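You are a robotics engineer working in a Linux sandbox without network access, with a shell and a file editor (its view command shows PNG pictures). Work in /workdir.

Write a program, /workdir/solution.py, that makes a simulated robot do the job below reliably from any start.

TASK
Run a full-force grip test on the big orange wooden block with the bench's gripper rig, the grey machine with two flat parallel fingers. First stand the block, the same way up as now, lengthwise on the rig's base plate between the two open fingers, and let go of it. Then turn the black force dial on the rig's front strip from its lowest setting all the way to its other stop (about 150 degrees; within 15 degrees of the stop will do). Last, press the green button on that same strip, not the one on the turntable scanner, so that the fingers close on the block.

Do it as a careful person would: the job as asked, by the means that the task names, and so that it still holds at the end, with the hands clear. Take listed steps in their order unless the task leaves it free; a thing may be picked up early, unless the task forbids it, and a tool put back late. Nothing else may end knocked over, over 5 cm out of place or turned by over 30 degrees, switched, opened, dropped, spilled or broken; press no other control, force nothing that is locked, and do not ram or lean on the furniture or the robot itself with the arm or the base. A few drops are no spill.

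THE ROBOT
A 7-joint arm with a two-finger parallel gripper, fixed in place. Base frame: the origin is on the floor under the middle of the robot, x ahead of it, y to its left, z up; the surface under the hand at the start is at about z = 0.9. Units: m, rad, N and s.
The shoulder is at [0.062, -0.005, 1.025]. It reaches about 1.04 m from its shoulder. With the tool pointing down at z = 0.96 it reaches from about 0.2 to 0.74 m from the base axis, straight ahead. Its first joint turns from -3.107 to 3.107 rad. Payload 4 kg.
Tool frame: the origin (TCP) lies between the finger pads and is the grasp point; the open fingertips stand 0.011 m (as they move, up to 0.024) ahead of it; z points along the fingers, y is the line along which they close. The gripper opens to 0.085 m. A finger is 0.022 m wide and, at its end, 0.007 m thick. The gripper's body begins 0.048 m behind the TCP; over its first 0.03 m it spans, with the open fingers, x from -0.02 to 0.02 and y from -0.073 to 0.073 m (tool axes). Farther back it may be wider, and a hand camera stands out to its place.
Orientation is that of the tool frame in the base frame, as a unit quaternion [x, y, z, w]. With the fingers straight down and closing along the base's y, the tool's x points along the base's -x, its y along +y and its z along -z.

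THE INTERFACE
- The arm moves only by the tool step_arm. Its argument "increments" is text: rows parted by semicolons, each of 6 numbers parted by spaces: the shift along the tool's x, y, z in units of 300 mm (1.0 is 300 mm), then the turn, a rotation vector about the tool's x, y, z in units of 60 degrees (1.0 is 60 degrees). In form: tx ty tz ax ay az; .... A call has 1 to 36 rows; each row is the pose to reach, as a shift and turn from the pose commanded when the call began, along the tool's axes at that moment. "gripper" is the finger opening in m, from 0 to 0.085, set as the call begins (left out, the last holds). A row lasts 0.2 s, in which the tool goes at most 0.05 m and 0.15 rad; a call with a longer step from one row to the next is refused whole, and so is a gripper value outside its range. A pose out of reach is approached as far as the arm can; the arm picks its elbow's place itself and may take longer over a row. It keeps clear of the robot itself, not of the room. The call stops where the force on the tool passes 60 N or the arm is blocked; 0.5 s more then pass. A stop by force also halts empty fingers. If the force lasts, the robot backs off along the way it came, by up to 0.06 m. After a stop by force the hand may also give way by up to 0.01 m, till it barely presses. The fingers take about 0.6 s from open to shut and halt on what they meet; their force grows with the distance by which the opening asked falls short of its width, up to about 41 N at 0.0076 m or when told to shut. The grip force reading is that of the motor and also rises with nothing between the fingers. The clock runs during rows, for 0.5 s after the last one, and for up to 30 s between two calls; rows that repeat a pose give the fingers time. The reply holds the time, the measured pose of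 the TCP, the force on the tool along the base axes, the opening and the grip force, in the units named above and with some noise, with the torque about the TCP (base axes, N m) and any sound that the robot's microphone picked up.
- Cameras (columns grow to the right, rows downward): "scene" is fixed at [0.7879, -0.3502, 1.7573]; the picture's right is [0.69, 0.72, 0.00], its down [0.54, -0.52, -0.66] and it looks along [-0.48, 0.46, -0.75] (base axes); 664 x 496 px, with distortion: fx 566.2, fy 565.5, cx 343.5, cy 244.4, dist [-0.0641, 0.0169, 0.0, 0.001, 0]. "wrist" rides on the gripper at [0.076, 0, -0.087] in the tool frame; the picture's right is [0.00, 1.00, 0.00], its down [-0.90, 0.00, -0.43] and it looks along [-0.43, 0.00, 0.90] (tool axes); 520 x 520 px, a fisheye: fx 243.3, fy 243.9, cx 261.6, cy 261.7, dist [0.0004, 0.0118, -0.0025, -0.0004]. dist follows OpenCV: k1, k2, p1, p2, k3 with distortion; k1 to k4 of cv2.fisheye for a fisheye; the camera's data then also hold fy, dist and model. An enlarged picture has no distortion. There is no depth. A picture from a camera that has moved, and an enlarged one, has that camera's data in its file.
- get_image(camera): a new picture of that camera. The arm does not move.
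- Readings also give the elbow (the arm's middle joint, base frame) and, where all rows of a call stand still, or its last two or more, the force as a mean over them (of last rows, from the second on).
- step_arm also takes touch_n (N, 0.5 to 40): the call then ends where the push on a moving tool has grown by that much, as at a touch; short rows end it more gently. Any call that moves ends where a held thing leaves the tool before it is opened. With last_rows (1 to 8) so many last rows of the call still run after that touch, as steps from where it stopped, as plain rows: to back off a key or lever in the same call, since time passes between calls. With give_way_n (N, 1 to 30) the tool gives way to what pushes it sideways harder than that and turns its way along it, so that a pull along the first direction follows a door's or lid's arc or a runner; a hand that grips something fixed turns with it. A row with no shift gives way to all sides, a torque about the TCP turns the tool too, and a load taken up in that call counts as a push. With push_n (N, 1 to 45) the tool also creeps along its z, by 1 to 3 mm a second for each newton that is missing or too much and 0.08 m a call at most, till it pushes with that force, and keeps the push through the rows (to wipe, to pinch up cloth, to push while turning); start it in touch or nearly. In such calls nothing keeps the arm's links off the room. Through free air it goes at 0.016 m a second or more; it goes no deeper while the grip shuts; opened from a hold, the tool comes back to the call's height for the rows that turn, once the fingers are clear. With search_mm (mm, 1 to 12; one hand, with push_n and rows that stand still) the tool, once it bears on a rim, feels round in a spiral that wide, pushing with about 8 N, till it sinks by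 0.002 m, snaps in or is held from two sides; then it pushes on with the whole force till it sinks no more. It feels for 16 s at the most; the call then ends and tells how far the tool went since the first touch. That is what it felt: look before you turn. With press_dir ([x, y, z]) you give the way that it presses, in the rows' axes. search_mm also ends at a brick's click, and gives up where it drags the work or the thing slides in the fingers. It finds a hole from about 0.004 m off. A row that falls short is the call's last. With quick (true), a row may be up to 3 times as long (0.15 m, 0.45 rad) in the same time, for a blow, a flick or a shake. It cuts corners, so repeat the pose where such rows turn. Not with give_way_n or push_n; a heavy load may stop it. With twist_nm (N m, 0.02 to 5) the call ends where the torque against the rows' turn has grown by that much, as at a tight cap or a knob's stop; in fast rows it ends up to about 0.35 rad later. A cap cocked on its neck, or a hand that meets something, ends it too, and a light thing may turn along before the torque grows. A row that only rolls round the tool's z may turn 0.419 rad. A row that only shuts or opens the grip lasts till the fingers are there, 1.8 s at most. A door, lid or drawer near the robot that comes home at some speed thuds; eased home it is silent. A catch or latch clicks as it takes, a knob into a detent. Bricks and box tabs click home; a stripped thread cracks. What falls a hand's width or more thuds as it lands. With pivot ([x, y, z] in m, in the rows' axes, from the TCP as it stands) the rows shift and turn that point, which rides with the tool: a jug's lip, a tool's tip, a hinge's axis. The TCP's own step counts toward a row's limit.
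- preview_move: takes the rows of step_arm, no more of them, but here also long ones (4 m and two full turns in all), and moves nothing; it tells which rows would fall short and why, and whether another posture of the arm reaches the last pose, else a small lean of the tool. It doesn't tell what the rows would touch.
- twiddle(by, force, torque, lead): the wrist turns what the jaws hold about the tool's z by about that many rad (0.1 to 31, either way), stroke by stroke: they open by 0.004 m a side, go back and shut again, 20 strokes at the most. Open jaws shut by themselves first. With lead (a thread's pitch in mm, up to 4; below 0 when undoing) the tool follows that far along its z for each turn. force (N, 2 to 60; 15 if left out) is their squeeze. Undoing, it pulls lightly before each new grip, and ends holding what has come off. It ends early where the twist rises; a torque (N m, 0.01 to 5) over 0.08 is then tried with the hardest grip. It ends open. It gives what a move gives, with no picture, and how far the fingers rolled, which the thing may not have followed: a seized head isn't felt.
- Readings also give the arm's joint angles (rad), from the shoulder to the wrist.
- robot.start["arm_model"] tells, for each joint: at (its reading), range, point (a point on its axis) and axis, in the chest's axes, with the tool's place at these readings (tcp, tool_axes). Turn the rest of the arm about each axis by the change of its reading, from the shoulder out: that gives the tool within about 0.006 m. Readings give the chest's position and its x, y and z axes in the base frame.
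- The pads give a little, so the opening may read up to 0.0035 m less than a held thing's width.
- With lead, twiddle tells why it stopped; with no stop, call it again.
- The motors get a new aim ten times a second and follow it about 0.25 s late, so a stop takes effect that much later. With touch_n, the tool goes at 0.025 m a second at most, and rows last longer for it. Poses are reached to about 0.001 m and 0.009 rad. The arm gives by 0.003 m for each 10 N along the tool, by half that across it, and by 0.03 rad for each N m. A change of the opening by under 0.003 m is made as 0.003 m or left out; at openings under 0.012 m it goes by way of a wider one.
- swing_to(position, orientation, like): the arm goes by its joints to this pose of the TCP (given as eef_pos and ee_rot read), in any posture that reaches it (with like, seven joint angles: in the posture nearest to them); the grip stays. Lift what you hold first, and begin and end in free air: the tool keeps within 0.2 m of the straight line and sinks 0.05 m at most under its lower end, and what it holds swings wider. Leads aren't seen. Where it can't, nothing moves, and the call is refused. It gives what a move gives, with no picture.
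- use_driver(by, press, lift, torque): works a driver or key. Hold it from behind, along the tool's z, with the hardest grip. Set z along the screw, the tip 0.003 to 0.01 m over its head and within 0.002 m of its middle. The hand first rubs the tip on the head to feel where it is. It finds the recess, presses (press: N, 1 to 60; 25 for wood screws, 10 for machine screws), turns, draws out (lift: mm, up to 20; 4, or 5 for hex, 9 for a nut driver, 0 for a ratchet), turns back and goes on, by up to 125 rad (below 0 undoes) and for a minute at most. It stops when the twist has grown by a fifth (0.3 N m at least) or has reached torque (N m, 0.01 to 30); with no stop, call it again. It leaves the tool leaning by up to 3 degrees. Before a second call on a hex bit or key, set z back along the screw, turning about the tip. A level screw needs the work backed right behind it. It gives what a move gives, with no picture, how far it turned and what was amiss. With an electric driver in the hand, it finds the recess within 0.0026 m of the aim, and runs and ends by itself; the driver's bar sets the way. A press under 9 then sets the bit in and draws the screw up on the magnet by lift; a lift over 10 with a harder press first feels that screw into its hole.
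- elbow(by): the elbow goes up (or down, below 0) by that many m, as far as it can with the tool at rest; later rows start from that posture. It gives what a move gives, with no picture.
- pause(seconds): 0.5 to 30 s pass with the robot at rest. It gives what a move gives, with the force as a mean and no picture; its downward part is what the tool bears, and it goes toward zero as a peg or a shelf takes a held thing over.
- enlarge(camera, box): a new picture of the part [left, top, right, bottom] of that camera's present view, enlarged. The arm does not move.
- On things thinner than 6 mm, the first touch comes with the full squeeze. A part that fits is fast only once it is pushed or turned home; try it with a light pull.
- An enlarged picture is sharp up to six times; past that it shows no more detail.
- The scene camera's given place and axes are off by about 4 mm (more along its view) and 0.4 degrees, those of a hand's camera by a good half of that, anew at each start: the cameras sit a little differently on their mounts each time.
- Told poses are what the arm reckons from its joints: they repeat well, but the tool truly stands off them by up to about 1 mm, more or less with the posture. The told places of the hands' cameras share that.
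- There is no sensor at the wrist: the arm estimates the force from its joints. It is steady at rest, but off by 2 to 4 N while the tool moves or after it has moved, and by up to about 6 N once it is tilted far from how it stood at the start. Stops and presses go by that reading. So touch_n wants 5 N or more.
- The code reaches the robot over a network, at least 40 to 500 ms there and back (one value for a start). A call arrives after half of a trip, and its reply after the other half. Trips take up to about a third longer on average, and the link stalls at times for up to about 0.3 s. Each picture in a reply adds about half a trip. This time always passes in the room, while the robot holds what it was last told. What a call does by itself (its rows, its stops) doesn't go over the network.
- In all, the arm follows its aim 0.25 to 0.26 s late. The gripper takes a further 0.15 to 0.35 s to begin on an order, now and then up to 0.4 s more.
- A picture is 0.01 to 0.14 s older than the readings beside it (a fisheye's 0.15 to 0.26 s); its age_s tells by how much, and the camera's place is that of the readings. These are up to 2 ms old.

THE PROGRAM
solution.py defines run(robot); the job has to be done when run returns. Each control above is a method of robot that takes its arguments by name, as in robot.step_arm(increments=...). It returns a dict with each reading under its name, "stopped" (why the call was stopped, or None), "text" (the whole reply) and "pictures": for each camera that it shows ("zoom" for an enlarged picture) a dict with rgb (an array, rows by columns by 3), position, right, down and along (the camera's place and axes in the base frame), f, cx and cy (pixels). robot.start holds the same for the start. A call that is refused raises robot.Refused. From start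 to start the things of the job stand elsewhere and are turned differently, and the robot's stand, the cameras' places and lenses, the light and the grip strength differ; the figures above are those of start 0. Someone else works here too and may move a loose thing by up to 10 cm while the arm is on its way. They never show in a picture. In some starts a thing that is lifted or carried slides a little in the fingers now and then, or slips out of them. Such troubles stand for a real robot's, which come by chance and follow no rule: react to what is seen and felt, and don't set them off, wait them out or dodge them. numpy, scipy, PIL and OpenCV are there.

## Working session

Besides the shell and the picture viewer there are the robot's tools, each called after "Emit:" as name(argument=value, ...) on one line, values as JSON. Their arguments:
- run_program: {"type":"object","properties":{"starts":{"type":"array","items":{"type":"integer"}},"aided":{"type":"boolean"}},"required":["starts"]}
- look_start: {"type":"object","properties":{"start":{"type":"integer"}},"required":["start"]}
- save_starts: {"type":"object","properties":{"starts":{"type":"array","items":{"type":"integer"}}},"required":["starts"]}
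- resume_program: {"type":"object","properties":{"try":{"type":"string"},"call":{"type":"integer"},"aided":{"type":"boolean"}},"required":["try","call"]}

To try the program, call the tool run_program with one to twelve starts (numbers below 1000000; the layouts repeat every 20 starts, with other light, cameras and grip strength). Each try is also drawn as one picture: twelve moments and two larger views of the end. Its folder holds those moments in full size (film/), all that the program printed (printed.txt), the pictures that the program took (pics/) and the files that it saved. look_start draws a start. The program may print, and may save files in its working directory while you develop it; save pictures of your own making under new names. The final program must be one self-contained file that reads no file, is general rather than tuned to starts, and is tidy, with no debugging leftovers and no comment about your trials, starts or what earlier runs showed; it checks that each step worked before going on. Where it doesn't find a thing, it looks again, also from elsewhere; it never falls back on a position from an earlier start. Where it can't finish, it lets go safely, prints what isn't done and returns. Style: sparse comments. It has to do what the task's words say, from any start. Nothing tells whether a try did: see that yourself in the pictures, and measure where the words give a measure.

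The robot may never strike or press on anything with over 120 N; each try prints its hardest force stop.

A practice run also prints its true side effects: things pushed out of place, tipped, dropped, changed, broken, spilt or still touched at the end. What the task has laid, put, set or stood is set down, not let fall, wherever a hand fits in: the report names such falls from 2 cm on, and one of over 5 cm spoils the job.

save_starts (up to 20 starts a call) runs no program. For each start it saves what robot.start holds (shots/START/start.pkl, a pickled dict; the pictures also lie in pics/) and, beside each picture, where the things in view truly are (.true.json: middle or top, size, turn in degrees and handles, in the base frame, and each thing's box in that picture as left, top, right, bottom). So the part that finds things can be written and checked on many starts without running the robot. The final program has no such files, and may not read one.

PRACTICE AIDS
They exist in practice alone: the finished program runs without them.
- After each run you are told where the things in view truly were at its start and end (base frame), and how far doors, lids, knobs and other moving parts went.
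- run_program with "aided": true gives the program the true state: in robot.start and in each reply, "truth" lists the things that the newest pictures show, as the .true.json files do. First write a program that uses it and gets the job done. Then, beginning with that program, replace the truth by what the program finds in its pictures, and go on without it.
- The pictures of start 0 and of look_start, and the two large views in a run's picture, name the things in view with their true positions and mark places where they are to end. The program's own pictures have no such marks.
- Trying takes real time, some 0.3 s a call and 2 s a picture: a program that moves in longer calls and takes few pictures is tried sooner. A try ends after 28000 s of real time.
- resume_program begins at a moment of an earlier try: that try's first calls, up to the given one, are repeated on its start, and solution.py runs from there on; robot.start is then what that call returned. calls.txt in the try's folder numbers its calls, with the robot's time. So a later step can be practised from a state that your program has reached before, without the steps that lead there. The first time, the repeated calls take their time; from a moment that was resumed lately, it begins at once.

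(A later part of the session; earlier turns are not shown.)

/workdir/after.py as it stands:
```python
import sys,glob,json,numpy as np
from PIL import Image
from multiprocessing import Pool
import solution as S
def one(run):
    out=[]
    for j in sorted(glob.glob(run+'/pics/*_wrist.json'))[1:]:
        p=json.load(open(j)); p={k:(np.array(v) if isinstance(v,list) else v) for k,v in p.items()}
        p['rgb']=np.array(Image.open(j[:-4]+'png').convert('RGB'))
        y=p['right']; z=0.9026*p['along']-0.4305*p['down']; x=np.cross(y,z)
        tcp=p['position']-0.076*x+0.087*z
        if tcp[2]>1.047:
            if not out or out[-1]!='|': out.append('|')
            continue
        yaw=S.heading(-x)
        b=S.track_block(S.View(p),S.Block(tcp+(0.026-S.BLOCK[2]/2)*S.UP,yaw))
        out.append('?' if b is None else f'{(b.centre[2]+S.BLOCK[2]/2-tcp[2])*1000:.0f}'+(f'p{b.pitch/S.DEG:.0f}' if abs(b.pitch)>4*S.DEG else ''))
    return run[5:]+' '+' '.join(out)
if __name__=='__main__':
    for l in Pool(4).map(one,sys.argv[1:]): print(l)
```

View /workdir/runs/023_start4000/film.png

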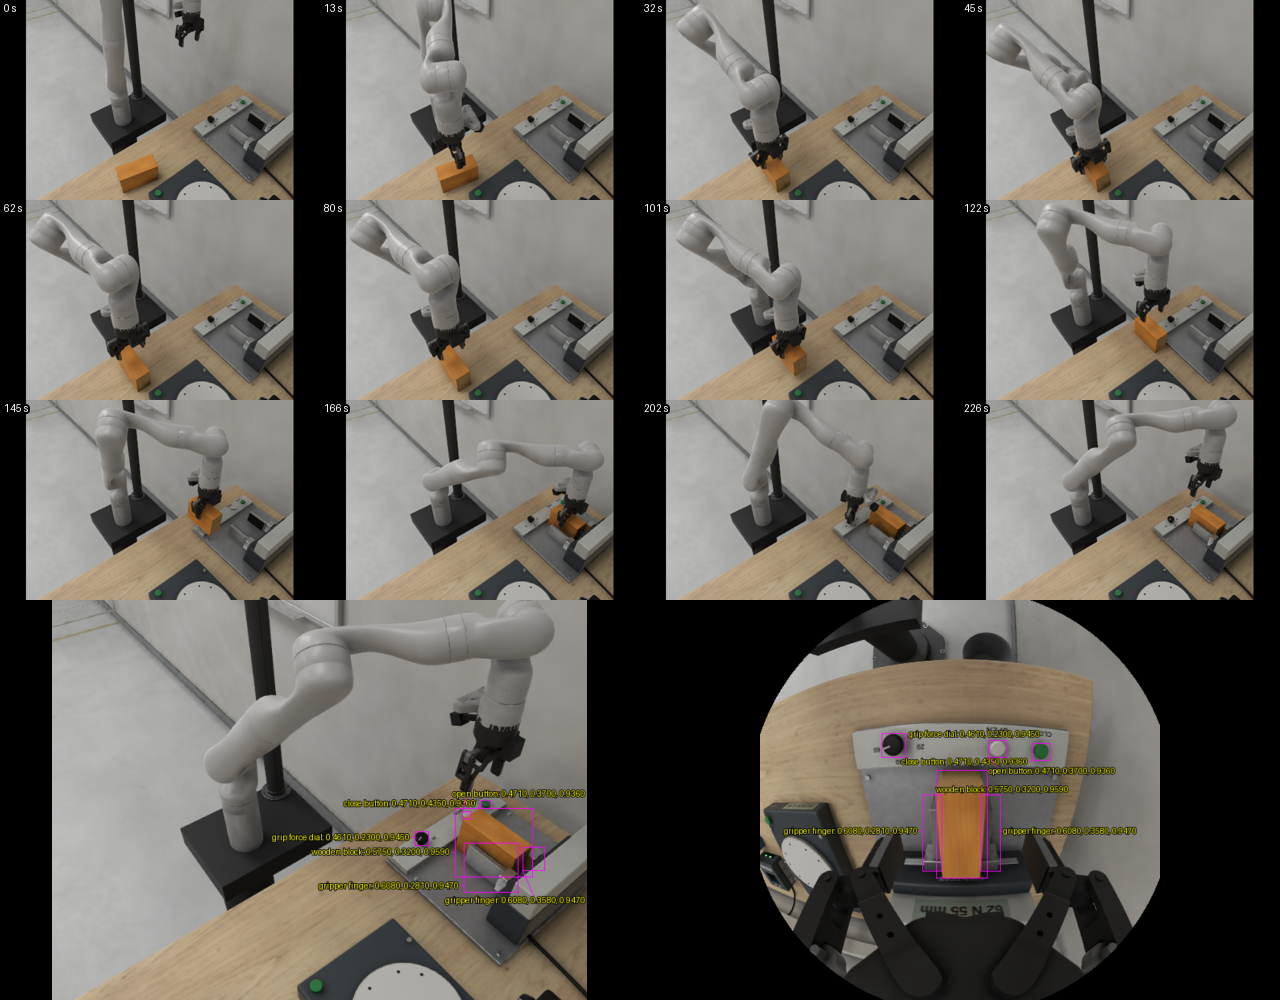

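Emit:
run_program(starts=[4010,4011,4012,4013,4014,4015,4016,4017,4018,4019])

```text
start 4010: the program ran to its end; ended at 116 s after 75 calls; force stops 0; side effects: none; picture: runs/024_start4010/film.png
truly, at the start (base frame, m): wooden block middle [0.562, 0.003, 0.946], turned 76.0 degrees; grip force dial middle [0.511, 0.23, 0.945], turned to -75.0 degrees (shut -75.0, open 75.0); close button middle [0.521, 0.435, 0.936], slid to -0.0 (shut 0.0, open 0.004); open button middle [0.521, 0.37, 0.936], slid to -0.0 (shut 0.0, open 0.004); gripper finger middle [0.658, 0.257, 0.947], slid to 0.0 (shut 0.0, open 0.05)
truly, at the end (base frame, m): wooden block middle [0.625, 0.32, 0.959], turned 180.0 degrees; grip force dial middle [0.511, 0.23, 0.945], turned to 74.8 degrees (shut -75.0, open 75.0); close button middle [0.521, 0.435, 0.936], slid to -0.0 (shut 0.0, open 0.004); open button middle [0.521, 0.37, 0.936], slid to -0.0 (shut 0.0, open 0.004); gripper finger middle [0.658, 0.281, 0.947], slid to 0.0245 (shut 0.0, open 0.05); gripper finger middle [0.658, 0.358, 0.947], slid to 0.0245 (shut 0.0, open 0.05)
truly, parts that move: grip force dial turns from -75 (shut) to 75 (open) degrees: -75 at the start, -75 to 74.8 on the way, 74.8 at the end; close button slides from 0 (shut) to 4 (open) mm: -0 at the start, -0 to 3.4 on the way, -0 at the end; open button slides from 0 (shut) to 4 (open) mm: -0 at the start, -0 to -0 on the way, -0 at the end; gripper finger slides from 0 (shut) to 50 (open) mm: 0 at the start, 0 to 24.5 on the way, 24.5 at the end; scan button slides from 0 (shut) to 4 (open) mm: -0 at the start, -0 to -0 on the way, -0 at the end; scanner turntable turns from 0 (shut) to 360 (open) degrees: 0 at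 the start, 0 to 0 on the way, 0 at the end
Done: the block is in the rig, the dial is at its stop and the fingers are closed.

start 4011: the program ran to its end; ended at 117 s after 73 calls; force stops 0; side effects: none; picture: runs/024_start4011/film.png
truly, at the start (base frame, m): wooden block middle [0.394, -0.032, 0.946], turned -46.0 degrees; gripper test bed top [0.526, 0.32, 0.912], turned 180.0 degrees; grip force dial middle [0.411, 0.23, 0.945], turned to -75.0 degrees (shut -75.0, open 75.0); close button middle [0.421, 0.435, 0.936], slid to -0.0 (shut 0.0, open 0.004); open button middle [0.421, 0.37, 0.936], slid to -0.0 (shut 0.0, open 0.004); gripper finger middle [0.558, 0.383, 0.947], slid to 0.0 (shut 0.0, open 0.05); gripper finger middle [0.558, 0.257, 0.947], slid to 0.0 (shut 0.0, open 0.05)
truly, at the end (base frame, m): wooden block middle [0.525, 0.32, 0.959], turned 0.0 degrees; grip force dial middle [0.411, 0.23, 0.945], turned to 73.8 degrees (shut -75.0, open 75.0); close button middle [0.421, 0.435, 0.936], slid to -0.0 (shut 0.0, open 0.004); open button middle [0.421, 0.37, 0.936], slid to -0.0 (shut 0.0, open 0.004); gripper finger middle [0.558, 0.358, 0.947], slid to 0.0245 (shut 0.0, open 0.05); gripper finger middle [0.558, 0.281, 0.947], slid to 0.0245 (shut 0.0, open 0.05)
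truly, parts that move: grip force dial turns from -75 (shut) to 75 (open) degrees: -75 at the start, -75 to 73.8 on the way, 73.8 at the end; close button slides from 0 (shut) to 4 (open) mm: -0 at the start, -0 to 3.6 on the way, -0 at the end; open button slides from 0 (shut) to 4 (open) mm: -0 at the start, -0 to -0 on the way, -0 at the end; gripper finger slides from 0 (shut) to 50 (open) mm: 0 at the start, 0 to 24.5 on the way, 24.5 at the end; scanner turntable turns from 0 (shut) to 360 (open) degrees: 0 at the start, 0 to 0 on the way, 0 at the end; left workbench drawer slides from 0 (shut) to 465 (open) mm: 0 at the start, 0 to 0 on the way, 0 at the end; scan button slides from 0 (shut) to 4 (open) mm: -0 at the start, -0 to -0 on the way, -0 at the end
Done: the block is in the rig, the dial is at its stop and the fingers are closed.

start 4012: the program ran to its end; ended at 135 s after 85 calls; force stops 0; side effects: none; picture: runs/024_start4012/film.png
truly, at the start (base frame, m): wooden block middle [0.453, -0.092, 0.946], turned 11.0 degrees; gripper test bed top [0.576, 0.37, 0.912], turned 180.0 degrees; grip force dial middle [0.461, 0.28, 0.945], turned to -75.0 degrees (shut -75.0, open 75.0); close button middle [0.471, 0.485, 0.936], slid to -0.0 (shut 0.0, open 0.004); gripper finger middle [0.608, 0.307, 0.947], slid to 0.0 (shut 0.0, open 0.05); open button middle [0.471, 0.42, 0.936], slid to -0.0 (shut 0.0, open 0.004); scan button middle [0.591, -0.095, 0.951], slid to -0.0 (shut 0.0, open 0.004); gripper finger middle [0.608, 0.433, 0.947], slid to 0.0 (shut 0.0, open 0.05); scanner turntable middle [0.721, -0.01, 0.952], turned to 0.0 degrees (shut 0.0, open 360.0); left workbench drawer middle [0.552, 0.079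, 0.776], slid to 0.0 (shut 0.0, open 0.465)
truly, at the end (base frame, m): wooden block middle [0.575, 0.37, 0.959], turned 180.0 degrees; grip force dial middle [0.461, 0.28, 0.945], turned to 74.9 degrees (shut -75.0, open 75.0); close button middle [0.471, 0.485, 0.936], slid to -0.0 (shut 0.0, open 0.004); open button middle [0.471, 0.42, 0.936], slid to -0.0 (shut 0.0, open 0.004); gripper finger middle [0.608, 0.408, 0.947], slid to 0.0245 (shut 0.0, open 0.05); gripper finger middle [0.608, 0.331, 0.947], slid to 0.0245 (shut 0.0, open 0.05); left workbench drawer middle [0.552, 0.079, 0.776], slid to 0.0 (shut 0.0, open 0.465)
truly, parts that move: grip force dial turns from -75 (shut) to 75 (open) degrees: -75 at the start, -75 to 74.9 on the way, 74.9 at the end; close button slides from 0 (shut) to 4 (open) mm: -0 at the start, -0 to 3.4 on the way, -0 at the end; gripper finger slides from 0 (shut) to 50 (open) mm: 0 at the start, 0 to 24.5 on the way, 24.5 at the end; open button slides from 0 (shut) to 4 (open) mm: -0 at the start, -0 to -0 on the way, -0 at the end; scan button slides from 0 (shut) to 4 (open) mm: -0 at the start, -0 to -0 on the way, -0 at the end; scanner turntable turns from 0 (shut) to 360 (open) degrees: 0 at the start, 0 to 0 on the way, 0 at the end; left workbench drawer slides from 0 (shut) to 465 (open) mm: 0 at the start, 0 to 0 on the way, 0 at the end
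Done: the block is in the rig, the dial is at its stop and the fingers are closed.

start 4013: the program ran to its end; ended at 149 s after 103 calls; force stops 0; side effects: none; picture: runs/024_start4013/film.png
truly, at the start (base frame, m): wooden block middle [0.494, -0.183, 0.946], turned 45.0 degrees; gripper test bed top [0.576, 0.32, 0.912], turned 180.0 degrees; grip force dial middle [0.461, 0.23, 0.945], turned to -75.0 degrees (shut -75.0, open 75.0); close button middle [0.471, 0.435, 0.936], slid to -0.0 (shut 0.0, open 0.004); open button middle [0.471, 0.37, 0.936], slid to -0.0 (shut 0.0, open 0.004); gripper finger middle [0.608, 0.257, 0.947], slid to 0.0 (shut 0.0, open 0.05); gripper finger middle [0.608, 0.383, 0.947], slid to 0.0 (shut 0.0, open 0.05)
truly, at the end (base frame, m): wooden block middle [0.577, 0.32, 0.959], turned 180.0 degrees; grip force dial middle [0.461, 0.23, 0.945], turned to 75.0 degrees (shut -75.0, open 75.0); close button middle [0.471, 0.435, 0.936], slid to -0.0 (shut 0.0, open 0.004); open button middle [0.471, 0.37, 0.936], slid to -0.0 (shut 0.0, open 0.004); gripper finger middle [0.608, 0.281, 0.947], slid to 0.0245 (shut 0.0, open 0.05); gripper finger middle [0.608, 0.358, 0.947], slid to 0.0245 (shut 0.0, open 0.05)
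truly, parts that move: grip force dial turns from -75 (shut) to 75 (open) degrees: -75 at the start, -75 to 75 on the way, 75 at the end; close button slides from 0 (shut) to 4 (open) mm: -0 at the start, -0 to 3.5 on the way, -0 at the end; open button slides from 0 (shut) to 4 (open) mm: -0 at the start, -0 to -0 on the way, -0 at the end; gripper finger slides from 0 (shut) to 50 (open) mm: 0 at the start, 0 to 24.5 on the way, 24.5 at the end; scan button slides from 0 (shut) to 4 (open) mm: -0 at the start, -0 to -0 on the way, -0 at the end; scanner turntable turns from 0 (shut) to 360 (open) degrees: 0 at the start, 0 to 0 on the way, 0 at the end; sprung charger contacts slides from 0 (shut) to 2 (open) mm: -0 at the start, -0 to -0 on the way, -0 at the end
Done: the block is in the rig, the dial is at its stop and the fingers are closed.

start 4014: the program ran to its end; ended at 168 s after 105 calls; force stops 0; side effects: none; picture: runs/024_start4014/film.png
truly, at the start (base frame, m): wooden block middle [0.527, 0.046, 0.946], turned 95.0 degrees; gripper test bed top [0.576, 0.32, 0.912], turned 180.0 degrees; grip force dial middle [0.461, 0.23, 0.945], turned to -75.0 degrees (shut -75.0, open 75.0); close button middle [0.471, 0.435, 0.936], slid to -0.0 (shut 0.0, open 0.004); scan button middle [0.591, -0.145, 0.951], slid to -0.0 (shut 0.0, open 0.004); scanner turntable middle [0.721, -0.06, 0.952], turned to 0.0 degrees (shut 0.0, open 360.0); gripper finger middle [0.608, 0.257, 0.947], slid to 0.0 (shut 0.0, open 0.05)
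truly, at the end (base frame, m): wooden block middle [0.576, 0.32, 0.959], turned 180.0 degrees; grip force dial middle [0.461, 0.23, 0.945], turned to 75.0 degrees (shut -75.0, open 75.0); close button middle [0.471, 0.435, 0.936], slid to -0.0 (shut 0.0, open 0.004); open button middle [0.471, 0.37, 0.936], slid to -0.0 (shut 0.0, open 0.004); gripper finger middle [0.608, 0.281, 0.947], slid to 0.0245 (shut 0.0, open 0.05); gripper finger middle [0.608, 0.358, 0.947], slid to 0.0245 (shut 0.0, open 0.05)
truly, parts that move: grip force dial turns from -75 (shut) to 75 (open) degrees: -75 at the start, -75 to 75 on the way, 75 at the end; close button slides from 0 (shut) to 4 (open) mm: -0 at the start, -0 to 3.5 on the way, -0 at the end; scan button slides from 0 (shut) to 4 (open) mm: -0 at the start, -0 to -0 on the way, -0 at the end; scanner turntable turns from 0 (shut) to 360 (open) degrees: 0 at the start, 0 to 0 on the way, 0 at the end; gripper finger slides from 0 (shut) to 50 (open) mm: 0 at the start, 0 to 24.5 on the way, 24.5 at the end; open button slides from 0 (shut) to 4 (open) mm: -0 at the start, -0 to -0 on the way, -0 at the end
Done: the block is in the rig, the dial is at its stop and the fingers are closed.

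start 4015: the program ran to its end; ended at 127 s after 81 calls; force stops 0; side effects: none; picture: runs/024_start4015/film.png
truly, at the start (base frame, m): wooden block middle [0.604, 0.081, 0.946], turned -159.0 degrees; gripper test bed top [0.626, 0.32, 0.912], turned 180.0 degrees; grip force dial middle [0.511, 0.23, 0.945], turned to -75.0 degrees (shut -75.0, open 75.0); close button middle [0.521, 0.435, 0.936], slid to -0.0 (shut 0.0, open 0.004); open button middle [0.521, 0.37, 0.936], slid to -0.0 (shut 0.0, open 0.004)
truly, at the end (base frame, m): wooden block middle [0.626, 0.32, 0.959], turned 0.0 degrees; grip force dial middle [0.511, 0.23, 0.945], turned to 75.0 degrees (shut -75.0, open 75.0); close button middle [0.521, 0.435, 0.936], slid to -0.0 (shut 0.0, open 0.004); open button middle [0.521, 0.37, 0.936], slid to -0.0 (shut 0.0, open 0.004); gripper finger middle [0.658, 0.281, 0.947], slid to 0.0245 (shut 0.0, open 0.05); gripper finger middle [0.658, 0.358, 0.947], slid to 0.0245 (shut 0.0, open 0.05)
truly, parts that move: grip force dial turns from -75 (shut) to 75 (open) degrees: -75 at the start, -75 to 75 on the way, 75 at the end; close button slides from 0 (shut) to 4 (open) mm: -0 at the start, -0 to 3.4 on the way, -0 at the end; open button slides from 0 (shut) to 4 (open) mm: -0 at the start, -0 to -0 on the way, -0 at the end; gripper finger slides from 0 (shut) to 50 (open) mm: 0 at the start, 0 to 24.5 on the way, 24.5 at the end; scanner turntable turns from 0 (shut) to 360 (open) degrees: 0 at the start, 0 to 0 on the way, 0 at the end; scan button slides from 0 (shut) to 4 (open) mm: -0 at the start, -0 to -0 on the way, -0 at the end
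Done: the block is in the rig, the dial is at its stop and the fingers are closed.

start 4016: the program ran to its end; ended at 119 s after 76 calls; force stops 0; side effects: none; picture: runs/024_start4016/film.png
truly, at the start (base frame, m): wooden block middle [0.413, -0.169, 0.946], turned 79.0 degrees; gripper test bed top [0.526, 0.27, 0.912], turned 180.0 degrees; grip force dial middle [0.411, 0.18, 0.945], turned to -75.0 degrees (shut -75.0, open 75.0); close button middle [0.421, 0.385, 0.936], slid to -0.0 (shut 0.0, open 0.004); gripper finger middle [0.558, 0.207, 0.947], slid to 0.0 (shut 0.0, open 0.05); open button middle [0.421, 0.32, 0.936], slid to -0.0 (shut 0.0, open 0.004); scan button middle [0.541, -0.195, 0.951], slid to -0.0 (shut 0.0, open 0.004); scanner turntable middle [0.671, -0.11, 0.952], turned to 0.0 degrees (shut 0.0, open 360.0); gripper finger middle [0.558, 0.333, 0.947], slid to 0.0 (shut 0.0, open 0.05)
truly, at the end (base frame, m): wooden block middle [0.526, 0.27, 0.959], turned 180.0 degrees; grip force dial middle [0.411, 0.18, 0.945], turned to 73.8 degrees (shut -75.0, open 75.0); close button middle [0.421, 0.385, 0.936], slid to -0.0 (shut 0.0, open 0.004); open button middle [0.421, 0.32, 0.936], slid to -0.0 (shut 0.0, open 0.004); gripper finger middle [0.558, 0.231, 0.947], slid to 0.0245 (shut 0.0, open 0.05); gripper finger middle [0.558, 0.308, 0.947], slid to 0.0245 (shut 0.0, open 0.05)
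truly, parts that move: grip force dial turns from -75 (shut) to 75 (open) degrees: -75 at the start, -75 to 73.8 on the way, 73.8 at the end; close button slides from 0 (shut) to 4 (open) mm: -0 at the start, -0 to 3.6 on the way, -0 at the end; gripper finger slides from 0 (shut) to 50 (open) mm: 0 at the start, 0 to 24.5 on the way, 24.5 at the end; open button slides from 0 (shut) to 4 (open) mm: -0 at the start, -0 to -0 on the way, -0 at the end; scan button slides from 0 (shut) to 4 (open) mm: -0 at the start, -0 to -0 on the way, -0 at the end; scanner turntable turns from 0 (shut) to 360 (open) degrees: 0 at the start, 0 to 0 on the way, 0 at the end
Done: the block is in the rig, the dial is at its stop and the fingers are closed.

start 4017: the program ran to its end; ended at 136 s after 80 calls; force stops 0; side effects: none; picture: runs/024_start4017/film.png
truly, at the start (base frame, m): wooden block middle [0.508, -0.092, 0.946], turned 163.0 degrees; gripper test bed top [0.626, 0.32, 0.912], turned 180.0 degrees; grip force dial middle [0.511, 0.23, 0.945], turned to -75.0 degrees (shut -75.0, open 75.0); close button middle [0.521, 0.435, 0.936], slid to -0.0 (shut 0.0, open 0.004); scan button middle [0.641, -0.145, 0.951], slid to -0.0 (shut 0.0, open 0.004); gripper finger middle [0.658, 0.257, 0.947], slid to 0.0 (shut 0.0, open 0.05); open button middle [0.521, 0.37, 0.936], slid to -0.0 (shut 0.0, open 0.004)
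truly, at the end (base frame, m): wooden block middle [0.626, 0.32, 0.959], turned 180.0 degrees; grip force dial middle [0.511, 0.23, 0.945], turned to 74.8 degrees (shut -75.0, open 75.0); close button middle [0.521, 0.435, 0.936], slid to -0.0 (shut 0.0, open 0.004); open button middle [0.521, 0.37, 0.936], slid to -0.0 (shut 0.0, open 0.004); gripper finger middle [0.658, 0.358, 0.947], slid to 0.0245 (shut 0.0, open 0.05); gripper finger middle [0.658, 0.281, 0.947], slid to 0.0245 (shut 0.0, open 0.05); left workbench drawer middle [0.602, 0.029, 0.776], slid to 0.0 (shut 0.0, open 0.465)
truly, parts that move: grip force dial turns from -75 (shut) to 75 (open) degrees: -75 at the start, -75 to 74.8 on the way, 74.8 at the end; close button slides from 0 (shut) to 4 (open) mm: -0 at the start, -0 to 3.4 on the way, -0 at the end; scan button slides from 0 (shut) to 4 (open) mm: -0 at the start, -0 to -0 on the way, -0 at the end; gripper finger slides from 0 (shut) to 50 (open) mm: 0 at the start, 0 to 24.5 on the way, 24.5 at the end; open button slides from 0 (shut) to 4 (open) mm: -0 at the start, -0 to -0 on the way, -0 at the end; left workbench drawer slides from 0 (shut) to 465 (open) mm: 0 at the start, 0 to 0 on the way, 0 at the end; scanner turntable turns from 0 (shut) to 360 (open) degrees: 0 at the start, 0 to 0 on the way, 0 at the end
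Done: the block is in the rig, the dial is at its stop and the fingers are closed.

start 4018: the program ran to its end; ended at 139 s after 71 calls; force stops 0; side effects: none; picture: runs/024_start4018/film.png
truly, at the start (base frame, m): wooden block middle [0.512, 0.145, 0.946], turned 23.0 degrees; gripper test bed top [0.576, 0.37, 0.912], turned 180.0 degrees; grip force dial middle [0.461, 0.28, 0.945], turned to -75.0 degrees (shut -75.0, open 75.0); close button middle [0.471, 0.485, 0.936], slid to -0.0 (shut 0.0, open 0.004); scan button middle [0.591, -0.095, 0.951], slid to -0.0 (shut 0.0, open 0.004); scanner turntable middle [0.721, -0.01, 0.952], turned to 0.0 degrees (shut 0.0, open 360.0); battery pack middle [0.711, -0.152, 0.945], turned -93.0 degrees
truly, at the end (base frame, m): wooden block middle [0.576, 0.37, 0.959], turned 180.0 degrees; grip force dial middle [0.461, 0.28, 0.945], turned to 73.9 degrees (shut -75.0, open 75.0); close button middle [0.471, 0.485, 0.936], slid to -0.0 (shut 0.0, open 0.004); open button middle [0.471, 0.42, 0.936], slid to -0.0 (shut 0.0, open 0.004); gripper finger middle [0.608, 0.331, 0.947], slid to 0.0245 (shut 0.0, open 0.05); gripper finger middle [0.608, 0.408, 0.947], slid to 0.0245 (shut 0.0, open 0.05)
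truly, parts that move: grip force dial turns from -75 (shut) to 75 (open) degrees: -75 at the start, -75 to 73.9 on the way, 73.9 at the end; close button slides from 0 (shut) to 4 (open) mm: -0 at the start, -0 to 3.4 on the way, -0 at the end; scan button slides from 0 (shut) to 4 (open) mm: -0 at the start, -0 to -0 on the way, -0 at the end; scanner turntable turns from 0 (shut) to 360 (open) degrees: 0 at the start, 0 to 0 on the way, 0 at the end; gripper finger slides from 0 (shut) to 50 (open) mm: 0 at the start, 0 to 24.5 on the way, 24.5 at the end; open button slides from 0 (shut) to 4 (open) mm: -0 at the start, -0 to -0 on the way, -0 at the end
Done: the block is in the rig, the dial is at its stop and the fingers are closed.

start 4019: the program ran to its end; ended at 138 s after 77 calls; force stops 0; side effects: none; picture: runs/024_start4019/film.png
truly, at the start (base frame, m): wooden block middle [0.529, -0.056, 0.946], turned 85.0 degrees; gripper test bed top [0.576, 0.32, 0.912], turned 180.0 degrees; grip force dial middle [0.461, 0.23, 0.945], turned to -75.0 degrees (shut -75.0, open 75.0); close button middle [0.471, 0.435, 0.936], slid to -0.0 (shut 0.0, open 0.004); scan button middle [0.591, -0.145, 0.951], slid to -0.0 (shut 0.0, open 0.004); scanner turntable middle [0.721, -0.06, 0.952], turned to 0.0 degrees (shut 0.0, open 360.0)
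truly, at the end (base frame, m): wooden block middle [0.576, 0.32, 0.958], turned 180.0 degrees; grip force dial middle [0.461, 0.23, 0.945], turned to 73.7 degrees (shut -75.0, open 75.0); close button middle [0.471, 0.435, 0.936], slid to -0.0 (shut 0.0, open 0.004); open button middle [0.471, 0.37, 0.936], slid to -0.0 (shut 0.0, open 0.004); gripper finger middle [0.608, 0.358, 0.947], slid to 0.0245 (shut 0.0, open 0.05); gripper finger middle [0.608, 0.281, 0.947], slid to 0.0245 (shut 0.0, open 0.05)
truly, parts that move: grip force dial turns from -75 (shut) to 75 (open) degrees: -75 at the start, -75 to 73.7 on the way, 73.7 at the end; close button slides from 0 (shut) to 4 (open) mm: -0 at the start, -0 to 3.5 on the way, -0 at the end; scan button slides from 0 (shut) to 4 (open) mm: -0 at the start, -0 to -0 on the way, -0 at the end; scanner turntable turns from 0 (shut) to 360 (open) degrees: 0 at the start, 0 to 0 on the way, 0 at the end; open button slides from 0 (shut) to 4 (open) mm: -0 at the start, -0 to -0 on the way, -0 at the end; gripper finger slides from 0 (shut) to 50 (open) mm: 0 at the start, 0 to 24.5 on the way, 24.5 at the end
Done: the block is in the rig, the dial is at its stop and the fingers are closed.
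```

```bash
cd /workdir && python3 after.py runs/024_* ; cmp solution.py solution_v2.py && echo same
```

```text
024_start4010 | 23 25 25 25 24 25 25 25 25 25 25 25 25 25 25 25 26 -29 -29 | ? ? |
024_start4011 | 23 26 26 26 27 27 27 26 27 27 27 27 26 26 26 27 27 | ? ? |
024_start4012 | 17 22 22 22 23 18 18 18 18 18 18 18 18 18 18 18 18 18 19 | ? ? |
024_start4013 | 25 26 26 26 26 -12 -12 | 25 26 26 21 21 21 21 21 21 21 21 21 21 21 21 21 21 21 22 22 | ? ? |
024_start4014 | 23 24 24 -14 -14 | 23 24 24 24 -14 | 23 24 24 24 24 25 25 20 19 19 20 19 19 19 20 20 | ? ? |
024_start4015 | ? | 19 22 22 22 22 23 23 23 23 23 23 23 23 23 24 24 -33 -31 | ? ? |
024_start4016 | 25 26 26 26 26 27 27 26 26 26 26 26 26 26 26 26 27 27 | ? ? |
024_start4017 | 25 26 26 26 26 26 26 26 26 26 26 26 26 26 26 26 27 27 -32 -31 | ? ? |
024_start4018 | 25 28 28 28 28 29 29 29 29 29 29 28 28 29 29 29 | ? ? |
024_start4019 | 26 26 26 26 26 27 26 26 27 26 26 27 26 23 23 23 24 24 | ? ? |
same
```

Emit:
run_program(starts=[52000,52001,52002,52003,52004,52005,52006,52007,52008,52009])

```text
start 52000: the program ran to its end; ended at 30 s after 26 calls; force stops 0; side effects: none; picture: runs/025_start52000/film.png
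truly, at the start (base frame, m): wooden block middle [0.488, -0.159, 0.946], turned -103.0 degrees; gripper test bed top [0.576, 0.32, 0.912], turned 180.0 degrees; grip force dial middle [0.461, 0.23, 0.945], turned to -75.0 degrees (shut -75.0, open 75.0); close button middle [0.471, 0.435, 0.936], slid to -0.0 (shut 0.0, open 0.004); gripper finger middle [0.608, 0.257, 0.947], slid to 0.0 (shut 0.0, open 0.05); scan button middle [0.591, -0.145, 0.951], slid to -0.0 (shut 0.0, open 0.004); open button middle [0.471, 0.37, 0.936], slid to -0.0 (shut 0.0, open 0.004); scanner turntable middle [0.721, -0.06, 0.952], turned to 0.0 degrees (shut 0.0, open 360.0); gripper finger middle [0.608, 0.383, 0.947], slid to 0.0 (shut 0.0, open 0.05)
truly, at the end (base frame, m): wooden block middle [0.488, -0.159, 0.946], turned -103.0 degrees; gripper test bed top [0.576, 0.32, 0.912], turned 180.0 degrees; grip force dial middle [0.461, 0.23, 0.945], turned to -75.0 degrees (shut -75.0, open 75.0); close button middle [0.471, 0.435, 0.936], slid to -0.0 (shut 0.0, open 0.004); open button middle [0.471, 0.37, 0.936], slid to -0.0 (shut 0.0, open 0.004); gripper finger middle [0.608, 0.383, 0.947], slid to 0.0 (shut 0.0, open 0.05); gripper finger middle [0.608, 0.257, 0.947], slid to 0.0 (shut 0.0, open 0.05)
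truly, parts that move: grip force dial turns from -75 (shut) to 75 (open) degrees: -75 at the start, -75 to -75 on the way, -75 at the end; close button slides from 0 (shut) to 4 (open) mm: -0 at the start, -0 to -0 on the way, -0 at the end; gripper finger slides from 0 (shut) to 50 (open) mm: 0 at the start, 0 to 0 on the way, 0 at the end; scan button slides from 0 (shut) to 4 (open) mm: -0 at the start, -0 to -0 on the way, -0 at the end; open button slides from 0 (shut) to 4 (open) mm: -0 at the start, -0 to -0 on the way, -0 at the end; scanner turntable turns from 0 (shut) to 360 (open) degrees: 0 at the start, 0 to 0 on the way, 0 at the end
Not done: find the rig, stand the block in the rig, turn the dial to its stop, close the fingers (the rig was not found).

start 52001: the program ran to its end; ended at 127 s after 78 calls; force stops 0; side effects: none; picture: runs/025_start52001/film.png
truly, at the start (base frame, m): wooden block middle [0.456, -0.163, 0.946], turned -62.0 degrees; gripper test bed top [0.526, 0.32, 0.912], turned 180.0 degrees; grip force dial middle [0.411, 0.23, 0.945], turned to -75.0 degrees (shut -75.0, open 75.0); close button middle [0.421, 0.435, 0.936], slid to -0.0 (shut 0.0, open 0.004); scan button middle [0.541, -0.145, 0.951], slid to -0.0 (shut 0.0, open 0.004); scanner turntable middle [0.671, -0.06, 0.952], turned to 0.0 degrees (shut 0.0, open 360.0); gripper finger middle [0.558, 0.257, 0.947], slid to 0.0 (shut 0.0, open 0.05); open button middle [0.421, 0.37, 0.936], slid to -0.0 (shut 0.0, open 0.004)
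truly, at the end (base frame, m): wooden block middle [0.524, 0.32, 0.959], turned 0.0 degrees; grip force dial middle [0.411, 0.23, 0.945], turned to 75.0 degrees (shut -75.0, open 75.0); close button middle [0.421, 0.435, 0.936], slid to -0.0 (shut 0.0, open 0.004); open button middle [0.421, 0.37, 0.936], slid to -0.0 (shut 0.0, open 0.004); gripper finger middle [0.558, 0.358, 0.947], slid to 0.0245 (shut 0.0, open 0.05); gripper finger middle [0.558, 0.281, 0.947], slid to 0.0245 (shut 0.0, open 0.05)
truly, parts that move: grip force dial turns from -75 (shut) to 75 (open) degrees: -75 at the start, -75 to 75 on the way, 75 at the end; close button slides from 0 (shut) to 4 (open) mm: -0 at the start, -0 to 3.6 on the way, -0 at the end; scan button slides from 0 (shut) to 4 (open) mm: -0 at the start, -0 to -0 on the way, -0 at the end; scanner turntable turns from 0 (shut) to 360 (open) degrees: 0 at the start, 0 to 0 on the way, 0 at the end; gripper finger slides from 0 (shut) to 50 (open) mm: 0 at the start, 0 to 24.5 on the way, 24.5 at the end; open button slides from 0 (shut) to 4 (open) mm: -0 at the start, -0 to -0 on the way, -0 at the end
Done: the block is in the rig, the dial is at its stop and the fingers are closed.

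start 52002: the program ran to its end; ended at 119 s after 73 calls; force stops 0; side effects: none; picture: runs/025_start52002/film.png
truly, at the start (base frame, m): wooden block middle [0.526, -0.097, 0.946], turned 150.0 degrees; gripper test bed top [0.626, 0.27, 0.912], turned 180.0 degrees; grip force dial middle [0.511, 0.18, 0.945], turned to -75.0 degrees (shut -75.0, open 75.0); close button middle [0.521, 0.385, 0.936], slid to -0.0 (shut 0.0, open 0.004); gripper finger middle [0.658, 0.207, 0.947], slid to 0.0 (shut 0.0, open 0.05); open button middle [0.521, 0.32, 0.936], slid to -0.0 (shut 0.0, open 0.004)
truly, at the end (base frame, m): wooden block middle [0.625, 0.27, 0.959], turned 180.0 degrees; grip force dial middle [0.511, 0.18, 0.945], turned to 74.5 degrees (shut -75.0, open 75.0); close button middle [0.521, 0.385, 0.936], slid to -0.0 (shut 0.0, open 0.004); open button middle [0.521, 0.32, 0.936], slid to -0.0 (shut 0.0, open 0.004); gripper finger middle [0.658, 0.231, 0.947], slid to 0.0245 (shut 0.0, open 0.05); gripper finger middle [0.658, 0.308, 0.947], slid to 0.0245 (shut 0.0, open 0.05)
truly, parts that move: grip force dial turns from -75 (shut) to 75 (open) degrees: -75 at the start, -75 to 74.5 on the way, 74.5 at the end; close button slides from 0 (shut) to 4 (open) mm: -0 at the start, -0 to 3.4 on the way, -0 at the end; gripper finger slides from 0 (shut) to 50 (open) mm: 0 at the start, 0 to 24.5 on the way, 24.5 at the end; open button slides from 0 (shut) to 4 (open) mm: -0 at the start, -0 to -0 on the way, -0 at the end; scan button slides from 0 (shut) to 4 (open) mm: -0 at the start, -0 to -0 on the way, -0 at the end; scanner turntable turns from 0 (shut) to 360 (open) degrees: 0 at the start, 0 to 0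 on the way, 0 at the end
Done: the block is in the rig, the dial is at its stop and the fingers are closed.

start 52003: the program ran to its end; ended at 131 s after 75 calls; force stops 0; side effects: none; picture: runs/025_start52003/film.png
truly, at the start (base frame, m): wooden block middle [0.447, -0.067, 0.946], turned 14.0 degrees; gripper test bed top [0.576, 0.32, 0.912], turned 180.0 degrees; grip force dial middle [0.461, 0.23, 0.945], turned to -75.0 degrees (shut -75.0, open 75.0); close button middle [0.471, 0.435, 0.936], slid to -0.0 (shut 0.0, open 0.004); open button middle [0.471, 0.37, 0.936], slid to -0.0 (shut 0.0, open 0.004)
truly, at the end (base frame, m): wooden block middle [0.575, 0.32, 0.959], turned 180.0 degrees; grip force dial middle [0.461, 0.23, 0.945], turned to 75.0 degrees (shut -75.0, open 75.0); close button middle [0.471, 0.435, 0.936], slid to -0.0 (shut 0.0, open 0.004); open button middle [0.471, 0.37, 0.936], slid to -0.0 (shut 0.0, open 0.004); gripper finger middle [0.608, 0.358, 0.947], slid to 0.0245 (shut 0.0, open 0.05); gripper finger middle [0.608, 0.281, 0.947], slid to 0.0245 (shut 0.0, open 0.05)
truly, parts that move: grip force dial turns from -75 (shut) to 75 (open) degrees: -75 at the start, -75 to 75 on the way, 75 at the end; close button slides from 0 (shut) to 4 (open) mm: -0 at the start, -0 to 3.5 on the way, -0 at the end; open button slides from 0 (shut) to 4 (open) mm: -0 at the start, -0 to -0 on the way, -0 at the end; gripper finger slides from 0 (shut) to 50 (open) mm: 0 at the start, 0 to 24.5 on the way, 24.5 at the end; scan button slides from 0 (shut) to 4 (open) mm: -0 at the start, -0 to -0 on the way, -0 at the end; scanner turntable turns from 0 (shut) to 360 (open) degrees: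 0 at the start, 0 to 0 on the way, 0 at the end
Done: the block is in the rig, the dial is at its stop and the fingers are closed.

start 52004: the program ran to its end; ended at 127 s after 76 calls; force stops 0; side effects: none; picture: runs/025_start52004/film.png
truly, at the start (base frame, m): wooden block middle [0.47, -0.12, 0.946], turned 127.0 degrees; gripper test bed top [0.576, 0.32, 0.912], turned 180.0 degrees; grip force dial middle [0.461, 0.23, 0.945], turned to -75.0 degrees (shut -75.0, open 75.0); close button middle [0.471, 0.435, 0.936], slid to -0.0 (shut 0.0, open 0.004); open button middle [0.471, 0.37, 0.936], slid to -0.0 (shut 0.0, open 0.004); gripper finger middle [0.608, 0.257, 0.947], slid to 0.0 (shut 0.0, open 0.05); gripper finger middle [0.608, 0.383, 0.947], slid to 0.0 (shut 0.0, open 0.05)
truly, at the end (base frame, m): wooden block middle [0.574, 0.32, 0.959], turned 180.0 degrees; grip force dial middle [0.461, 0.23, 0.945], turned to 73.6 degrees (shut -75.0, open 75.0); close button middle [0.471, 0.435, 0.936], slid to -0.0 (shut 0.0, open 0.004); open button middle [0.471, 0.37, 0.936], slid to -0.0 (shut 0.0, open 0.004); gripper finger middle [0.608, 0.281, 0.947], slid to 0.0245 (shut 0.0, open 0.05); gripper finger middle [0.608, 0.358, 0.947], slid to 0.0245 (shut 0.0, open 0.05)
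truly, parts that move: grip force dial turns from -75 (shut) to 75 (open) degrees: -75 at the start, -75 to 73.6 on the way, 73.6 at the end; close button slides from 0 (shut) to 4 (open) mm: -0 at the start, -0 to 3.6 on the way, -0 at the end; open button slides from 0 (shut) to 4 (open) mm: -0 at the start, -0 to -0 on the way, -0 at the end; gripper finger slides from 0 (shut) to 50 (open) mm: 0 at the start, 0 to 24.5 on the way, 24.5 at the end; scan button slides from 0 (shut) to 4 (open) mm: -0 at the start, -0 to -0 on the way, -0 at the end; scanner turntable turns from 0 (shut) to 360 (open) degrees: 0 at the start, 0 to 0 on the way, 0 at the end
Done: the block is in the rig, the dial is at its stop and the fingers are closed.

start 52005: the program ran to its end; ended at 135 s after 76 calls; force stops 0; side effects: none; picture: runs/025_start52005/film.png
truly, at the start (base frame, m): wooden block middle [0.421, -0.081, 0.946], turned -72.0 degrees; gripper test bed top [0.526, 0.32, 0.912], turned 180.0 degrees; grip force dial middle [0.411, 0.23, 0.945], turned to -75.0 degrees (shut -75.0, open 75.0); close button middle [0.421, 0.435, 0.936], slid to -0.0 (shut 0.0, open 0.004); open button middle [0.421, 0.37, 0.936], slid to -0.0 (shut 0.0, open 0.004); gripper finger middle [0.558, 0.257, 0.947], slid to 0.0 (shut 0.0, open 0.05); gripper finger middle [0.558, 0.383, 0.947], slid to 0.0 (shut 0.0, open 0.05)
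truly, at the end (base frame, m): wooden block middle [0.525, 0.32, 0.959], turned 0.0 degrees; grip force dial middle [0.411, 0.23, 0.945], turned to 75.0 degrees (shut -75.0, open 75.0); close button middle [0.421, 0.435, 0.936], slid to -0.0 (shut 0.0, open 0.004); open button middle [0.421, 0.37, 0.936], slid to -0.0 (shut 0.0, open 0.004); gripper finger middle [0.558, 0.281, 0.947], slid to 0.0245 (shut 0.0, open 0.05); gripper finger middle [0.558, 0.358, 0.947], slid to 0.0245 (shut 0.0, open 0.05)
truly, parts that move: grip force dial turns from -75 (shut) to 75 (open) degrees: -75 at the start, -75 to 75 on the way, 75 at the end; close button slides from 0 (shut) to 4 (open) mm: -0 at the start, -0 to 3.6 on the way, -0 at the end; open button slides from 0 (shut) to 4 (open) mm: -0 at the start, -0 to -0 on the way, -0 at the end; gripper finger slides from 0 (shut) to 50 (open) mm: 0 at the start, 0 to 24.5 on the way, 24.5 at the end; scan button slides from 0 (shut) to 4 (open) mm: -0 at the start, -0 to -0 on the way, -0 at the end; scanner turntable turns from 0 (shut) to 360 (open) degrees: 0 at the start, 0 to 0 on the way, 0 at the end
Done: the block is in the rig, the dial is at its stop and the fingers are closed.

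start 52006: the program ran to its end; ended at 133 s after 71 calls; force stops 0; side effects: none; picture: runs/025_start52006/film.png
truly, at the start (base frame, m): wooden block middle [0.485, 0.048, 0.946], turned 4.0 degrees; gripper test bed top [0.576, 0.27, 0.912], turned 180.0 degrees; grip force dial middle [0.461, 0.18, 0.945], turned to -75.0 degrees (shut -75.0, open 75.0); close button middle [0.471, 0.385, 0.936], slid to -0.0 (shut 0.0, open 0.004); open button middle [0.471, 0.32, 0.936], slid to -0.0 (shut 0.0, open 0.004); gripper finger middle [0.608, 0.207, 0.947], slid to 0.0 (shut 0.0, open 0.05); gripper finger middle [0.608, 0.333, 0.947], slid to 0.0 (shut 0.0, open 0.05)
truly, at the end (base frame, m): wooden block middle [0.576, 0.27, 0.959], turned 0.0 degrees; grip force dial middle [0.461, 0.18, 0.945], turned to 75.0 degrees (shut -75.0, open 75.0); close button middle [0.471, 0.385, 0.936], slid to -0.0 (shut 0.0, open 0.004); open button middle [0.471, 0.32, 0.936], slid to -0.0 (shut 0.0, open 0.004); gripper finger middle [0.608, 0.231, 0.947], slid to 0.0245 (shut 0.0, open 0.05); gripper finger middle [0.608, 0.308, 0.947], slid to 0.0245 (shut 0.0, open 0.05)
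truly, parts that move: grip force dial turns from -75 (shut) to 75 (open) degrees: -75 at the start, -75 to 75 on the way, 75 at the end; close button slides from 0 (shut) to 4 (open) mm: -0 at the start, -0 to 3.5 on the way, -0 at the end; open button slides from 0 (shut) to 4 (open) mm: -0 at the start, -0 to -0 on the way, -0 at the end; gripper finger slides from 0 (shut) to 50 (open) mm: 0 at the start, 0 to 24.5 on the way, 24.5 at the end; scan button slides from 0 (shut) to 4 (open) mm: -0 at the start, -0 to -0 on the way, -0 at the end; scanner turntable turns from 0 (shut) to 360 (open) degrees: 0 at the start, 0 to 0 on the way, 0 at the end
Done: the block is in the rig, the dial is at its stop and the fingers are closed.

start 52007: the program ran to its end; ended at 150 s after 96 calls; force stops 0; side effects: none; picture: runs/025_start52007/film.png
truly, at the start (base frame, m): wooden block middle [0.454, -0.015, 0.946], turned 56.0 degrees; gripper test bed top [0.526, 0.27, 0.912], turned 180.0 degrees; grip force dial middle [0.411, 0.18, 0.945], turned to -75.0 degrees (shut -75.0, open 75.0); close button middle [0.421, 0.385, 0.936], slid to -0.0 (shut 0.0, open 0.004); open button middle [0.421, 0.32, 0.936], slid to -0.0 (shut 0.0, open 0.004)
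truly, at the end (base frame, m): wooden block middle [0.527, 0.27, 0.958], turned -180.0 degrees; grip force dial middle [0.411, 0.18, 0.945], turned to 74.9 degrees (shut -75.0, open 75.0); close button middle [0.421, 0.385, 0.936], slid to -0.0 (shut 0.0, open 0.004); open button middle [0.421, 0.32, 0.936], slid to -0.0 (shut 0.0, open 0.004); gripper finger middle [0.558, 0.232, 0.947], slid to 0.0245 (shut 0.0, open 0.05); gripper finger middle [0.558, 0.308, 0.947], slid to 0.0245 (shut 0.0, open 0.05)
truly, parts that move: grip force dial turns from -75 (shut) to 75 (open) degrees: -75 at the start, -75 to 74.9 on the way, 74.9 at the end; close button slides from 0 (shut) to 4 (open) mm: -0 at the start, -0 to 3.5 on the way, -0 at the end; open button slides from 0 (shut) to 4 (open) mm: -0 at the start, -0 to -0 on the way, -0 at the end; gripper finger slides from 0 (shut) to 50 (open) mm: 0 at the start, 0 to 24.5 on the way, 24.5 at the end; scan button slides from 0 (shut) to 4 (open) mm: -0 at the start, -0 to -0 on the way, -0 at the end; scanner turntable turns from 0 (shut) to 360 (open) degrees: 0 at the start, 0 to 0 on the way, 0 at the end
Done: the block is in the rig, the dial is at its stop and the fingers are closed.

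start 52008: the program ran to its end; ended at 145 s after 90 calls; force stops 0; side effects: none; picture: runs/025_start52008/film.png
truly, at the start (base frame, m): wooden block middle [0.542, -0.045, 0.946], turned -11.0 degrees; gripper test bed top [0.626, 0.32, 0.912], turned 180.0 degrees; grip force dial middle [0.511, 0.23, 0.945], turned to -75.0 degrees (shut -75.0, open 75.0); close button middle [0.521, 0.435, 0.936], slid to -0.0 (shut 0.0, open 0.004); scan button middle [0.641, -0.145, 0.951], slid to -0.0 (shut 0.0, open 0.004)
truly, at the end (base frame, m): wooden block middle [0.626, 0.32, 0.959], turned 0.0 degrees; grip force dial middle [0.511, 0.23, 0.945], turned to 74.9 degrees (shut -75.0, open 75.0); close button middle [0.521, 0.435, 0.936], slid to -0.0 (shut 0.0, open 0.004); open button middle [0.521, 0.37, 0.936], slid to -0.0 (shut 0.0, open 0.004); gripper finger middle [0.658, 0.358, 0.947], slid to 0.0245 (shut 0.0, open 0.05); gripper finger middle [0.658, 0.281, 0.947], slid to 0.0245 (shut 0.0, open 0.05); left workbench drawer middle [0.602, 0.029, 0.776], slid to 0.0 (shut 0.0, open 0.465)
truly, parts that move: grip force dial turns from -75 (shut) to 75 (open) degrees: -75 at the start, -75 to 74.9 on the way, 74.9 at the end; close button slides from 0 (shut) to 4 (open) mm: -0 at the start, -0 to 3.4 on the way, -0 at the end; scan button slides from 0 (shut) to 4 (open) mm: -0 at the start, -0 to -0 on the way, -0 at the end; open button slides from 0 (shut) to 4 (open) mm: -0 at the start, -0 to -0 on the way, -0 at the end; gripper finger slides from 0 (shut) to 50 (open) mm: 0 at the start, 0 to 24.5 on the way, 24.5 at the end; left workbench drawer slides from 0 (shut) to 465 (open) mm: 0 at the start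, 0 to 0 on the way, 0 at the end; scanner turntable turns from 0 (shut) to 360 (open) degrees: 0 at the start, 0 to 0 on the way, 0 at the end
Done: the block is in the rig, the dial is at its stop and the fingers are closed.

start 52009: the program ran to its end; ended at 193 s after 117 calls; force stops 0; side effects: none; picture: runs/025_start52009/film.png
truly, at the start (base frame, m): wooden block middle [0.554, -0.1, 0.946], turned -116.0 degrees; gripper test bed top [0.626, 0.27, 0.912], turned 180.0 degrees; grip force dial middle [0.511, 0.18, 0.945], turned to -75.0 degrees (shut -75.0, open 75.0); close button middle [0.521, 0.385, 0.936], slid to -0.0 (shut 0.0, open 0.004); scan button middle [0.641, -0.195, 0.951], slid to -0.0 (shut 0.0, open 0.004)
truly, at the end (base frame, m): wooden block middle [0.626, 0.27, 0.959], turned 0.0 degrees; grip force dial middle [0.511, 0.18, 0.945], turned to 75.0 degrees (shut -75.0, open 75.0); close button middle [0.521, 0.385, 0.936], slid to -0.0 (shut 0.0, open 0.004); open button middle [0.521, 0.32, 0.936], slid to -0.0 (shut 0.0, open 0.004); gripper finger middle [0.658, 0.231, 0.947], slid to 0.0245 (shut 0.0, open 0.05); gripper finger middle [0.658, 0.308, 0.947], slid to 0.0245 (shut 0.0, open 0.05)
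truly, parts that move: grip force dial turns from -75 (shut) to 75 (open) degrees: -75 at the start, -75 to 75 on the way, 75 at the end; close button slides from 0 (shut) to 4 (open) mm: -0 at the start, -0 to 3.5 on the way, -0 at the end; scan button slides from 0 (shut) to 4 (open) mm: -0 at the start, -0 to -0 on the way, -0 at the end; open button slides from 0 (shut) to 4 (open) mm: -0 at the start, -0 to -0 on the way, -0 at the end; gripper finger slides from 0 (shut) to 50 (open) mm: 0 at the start, 0 to 24.5 on the way, 24.5 at the end; scanner turntable turns from 0 (shut) to 360 (open) degrees: 0 at the start, 0 to 0 on the way, 0 at the end
Done: the block is in the rig, the dial is at its stop and the fingers are closed.
```

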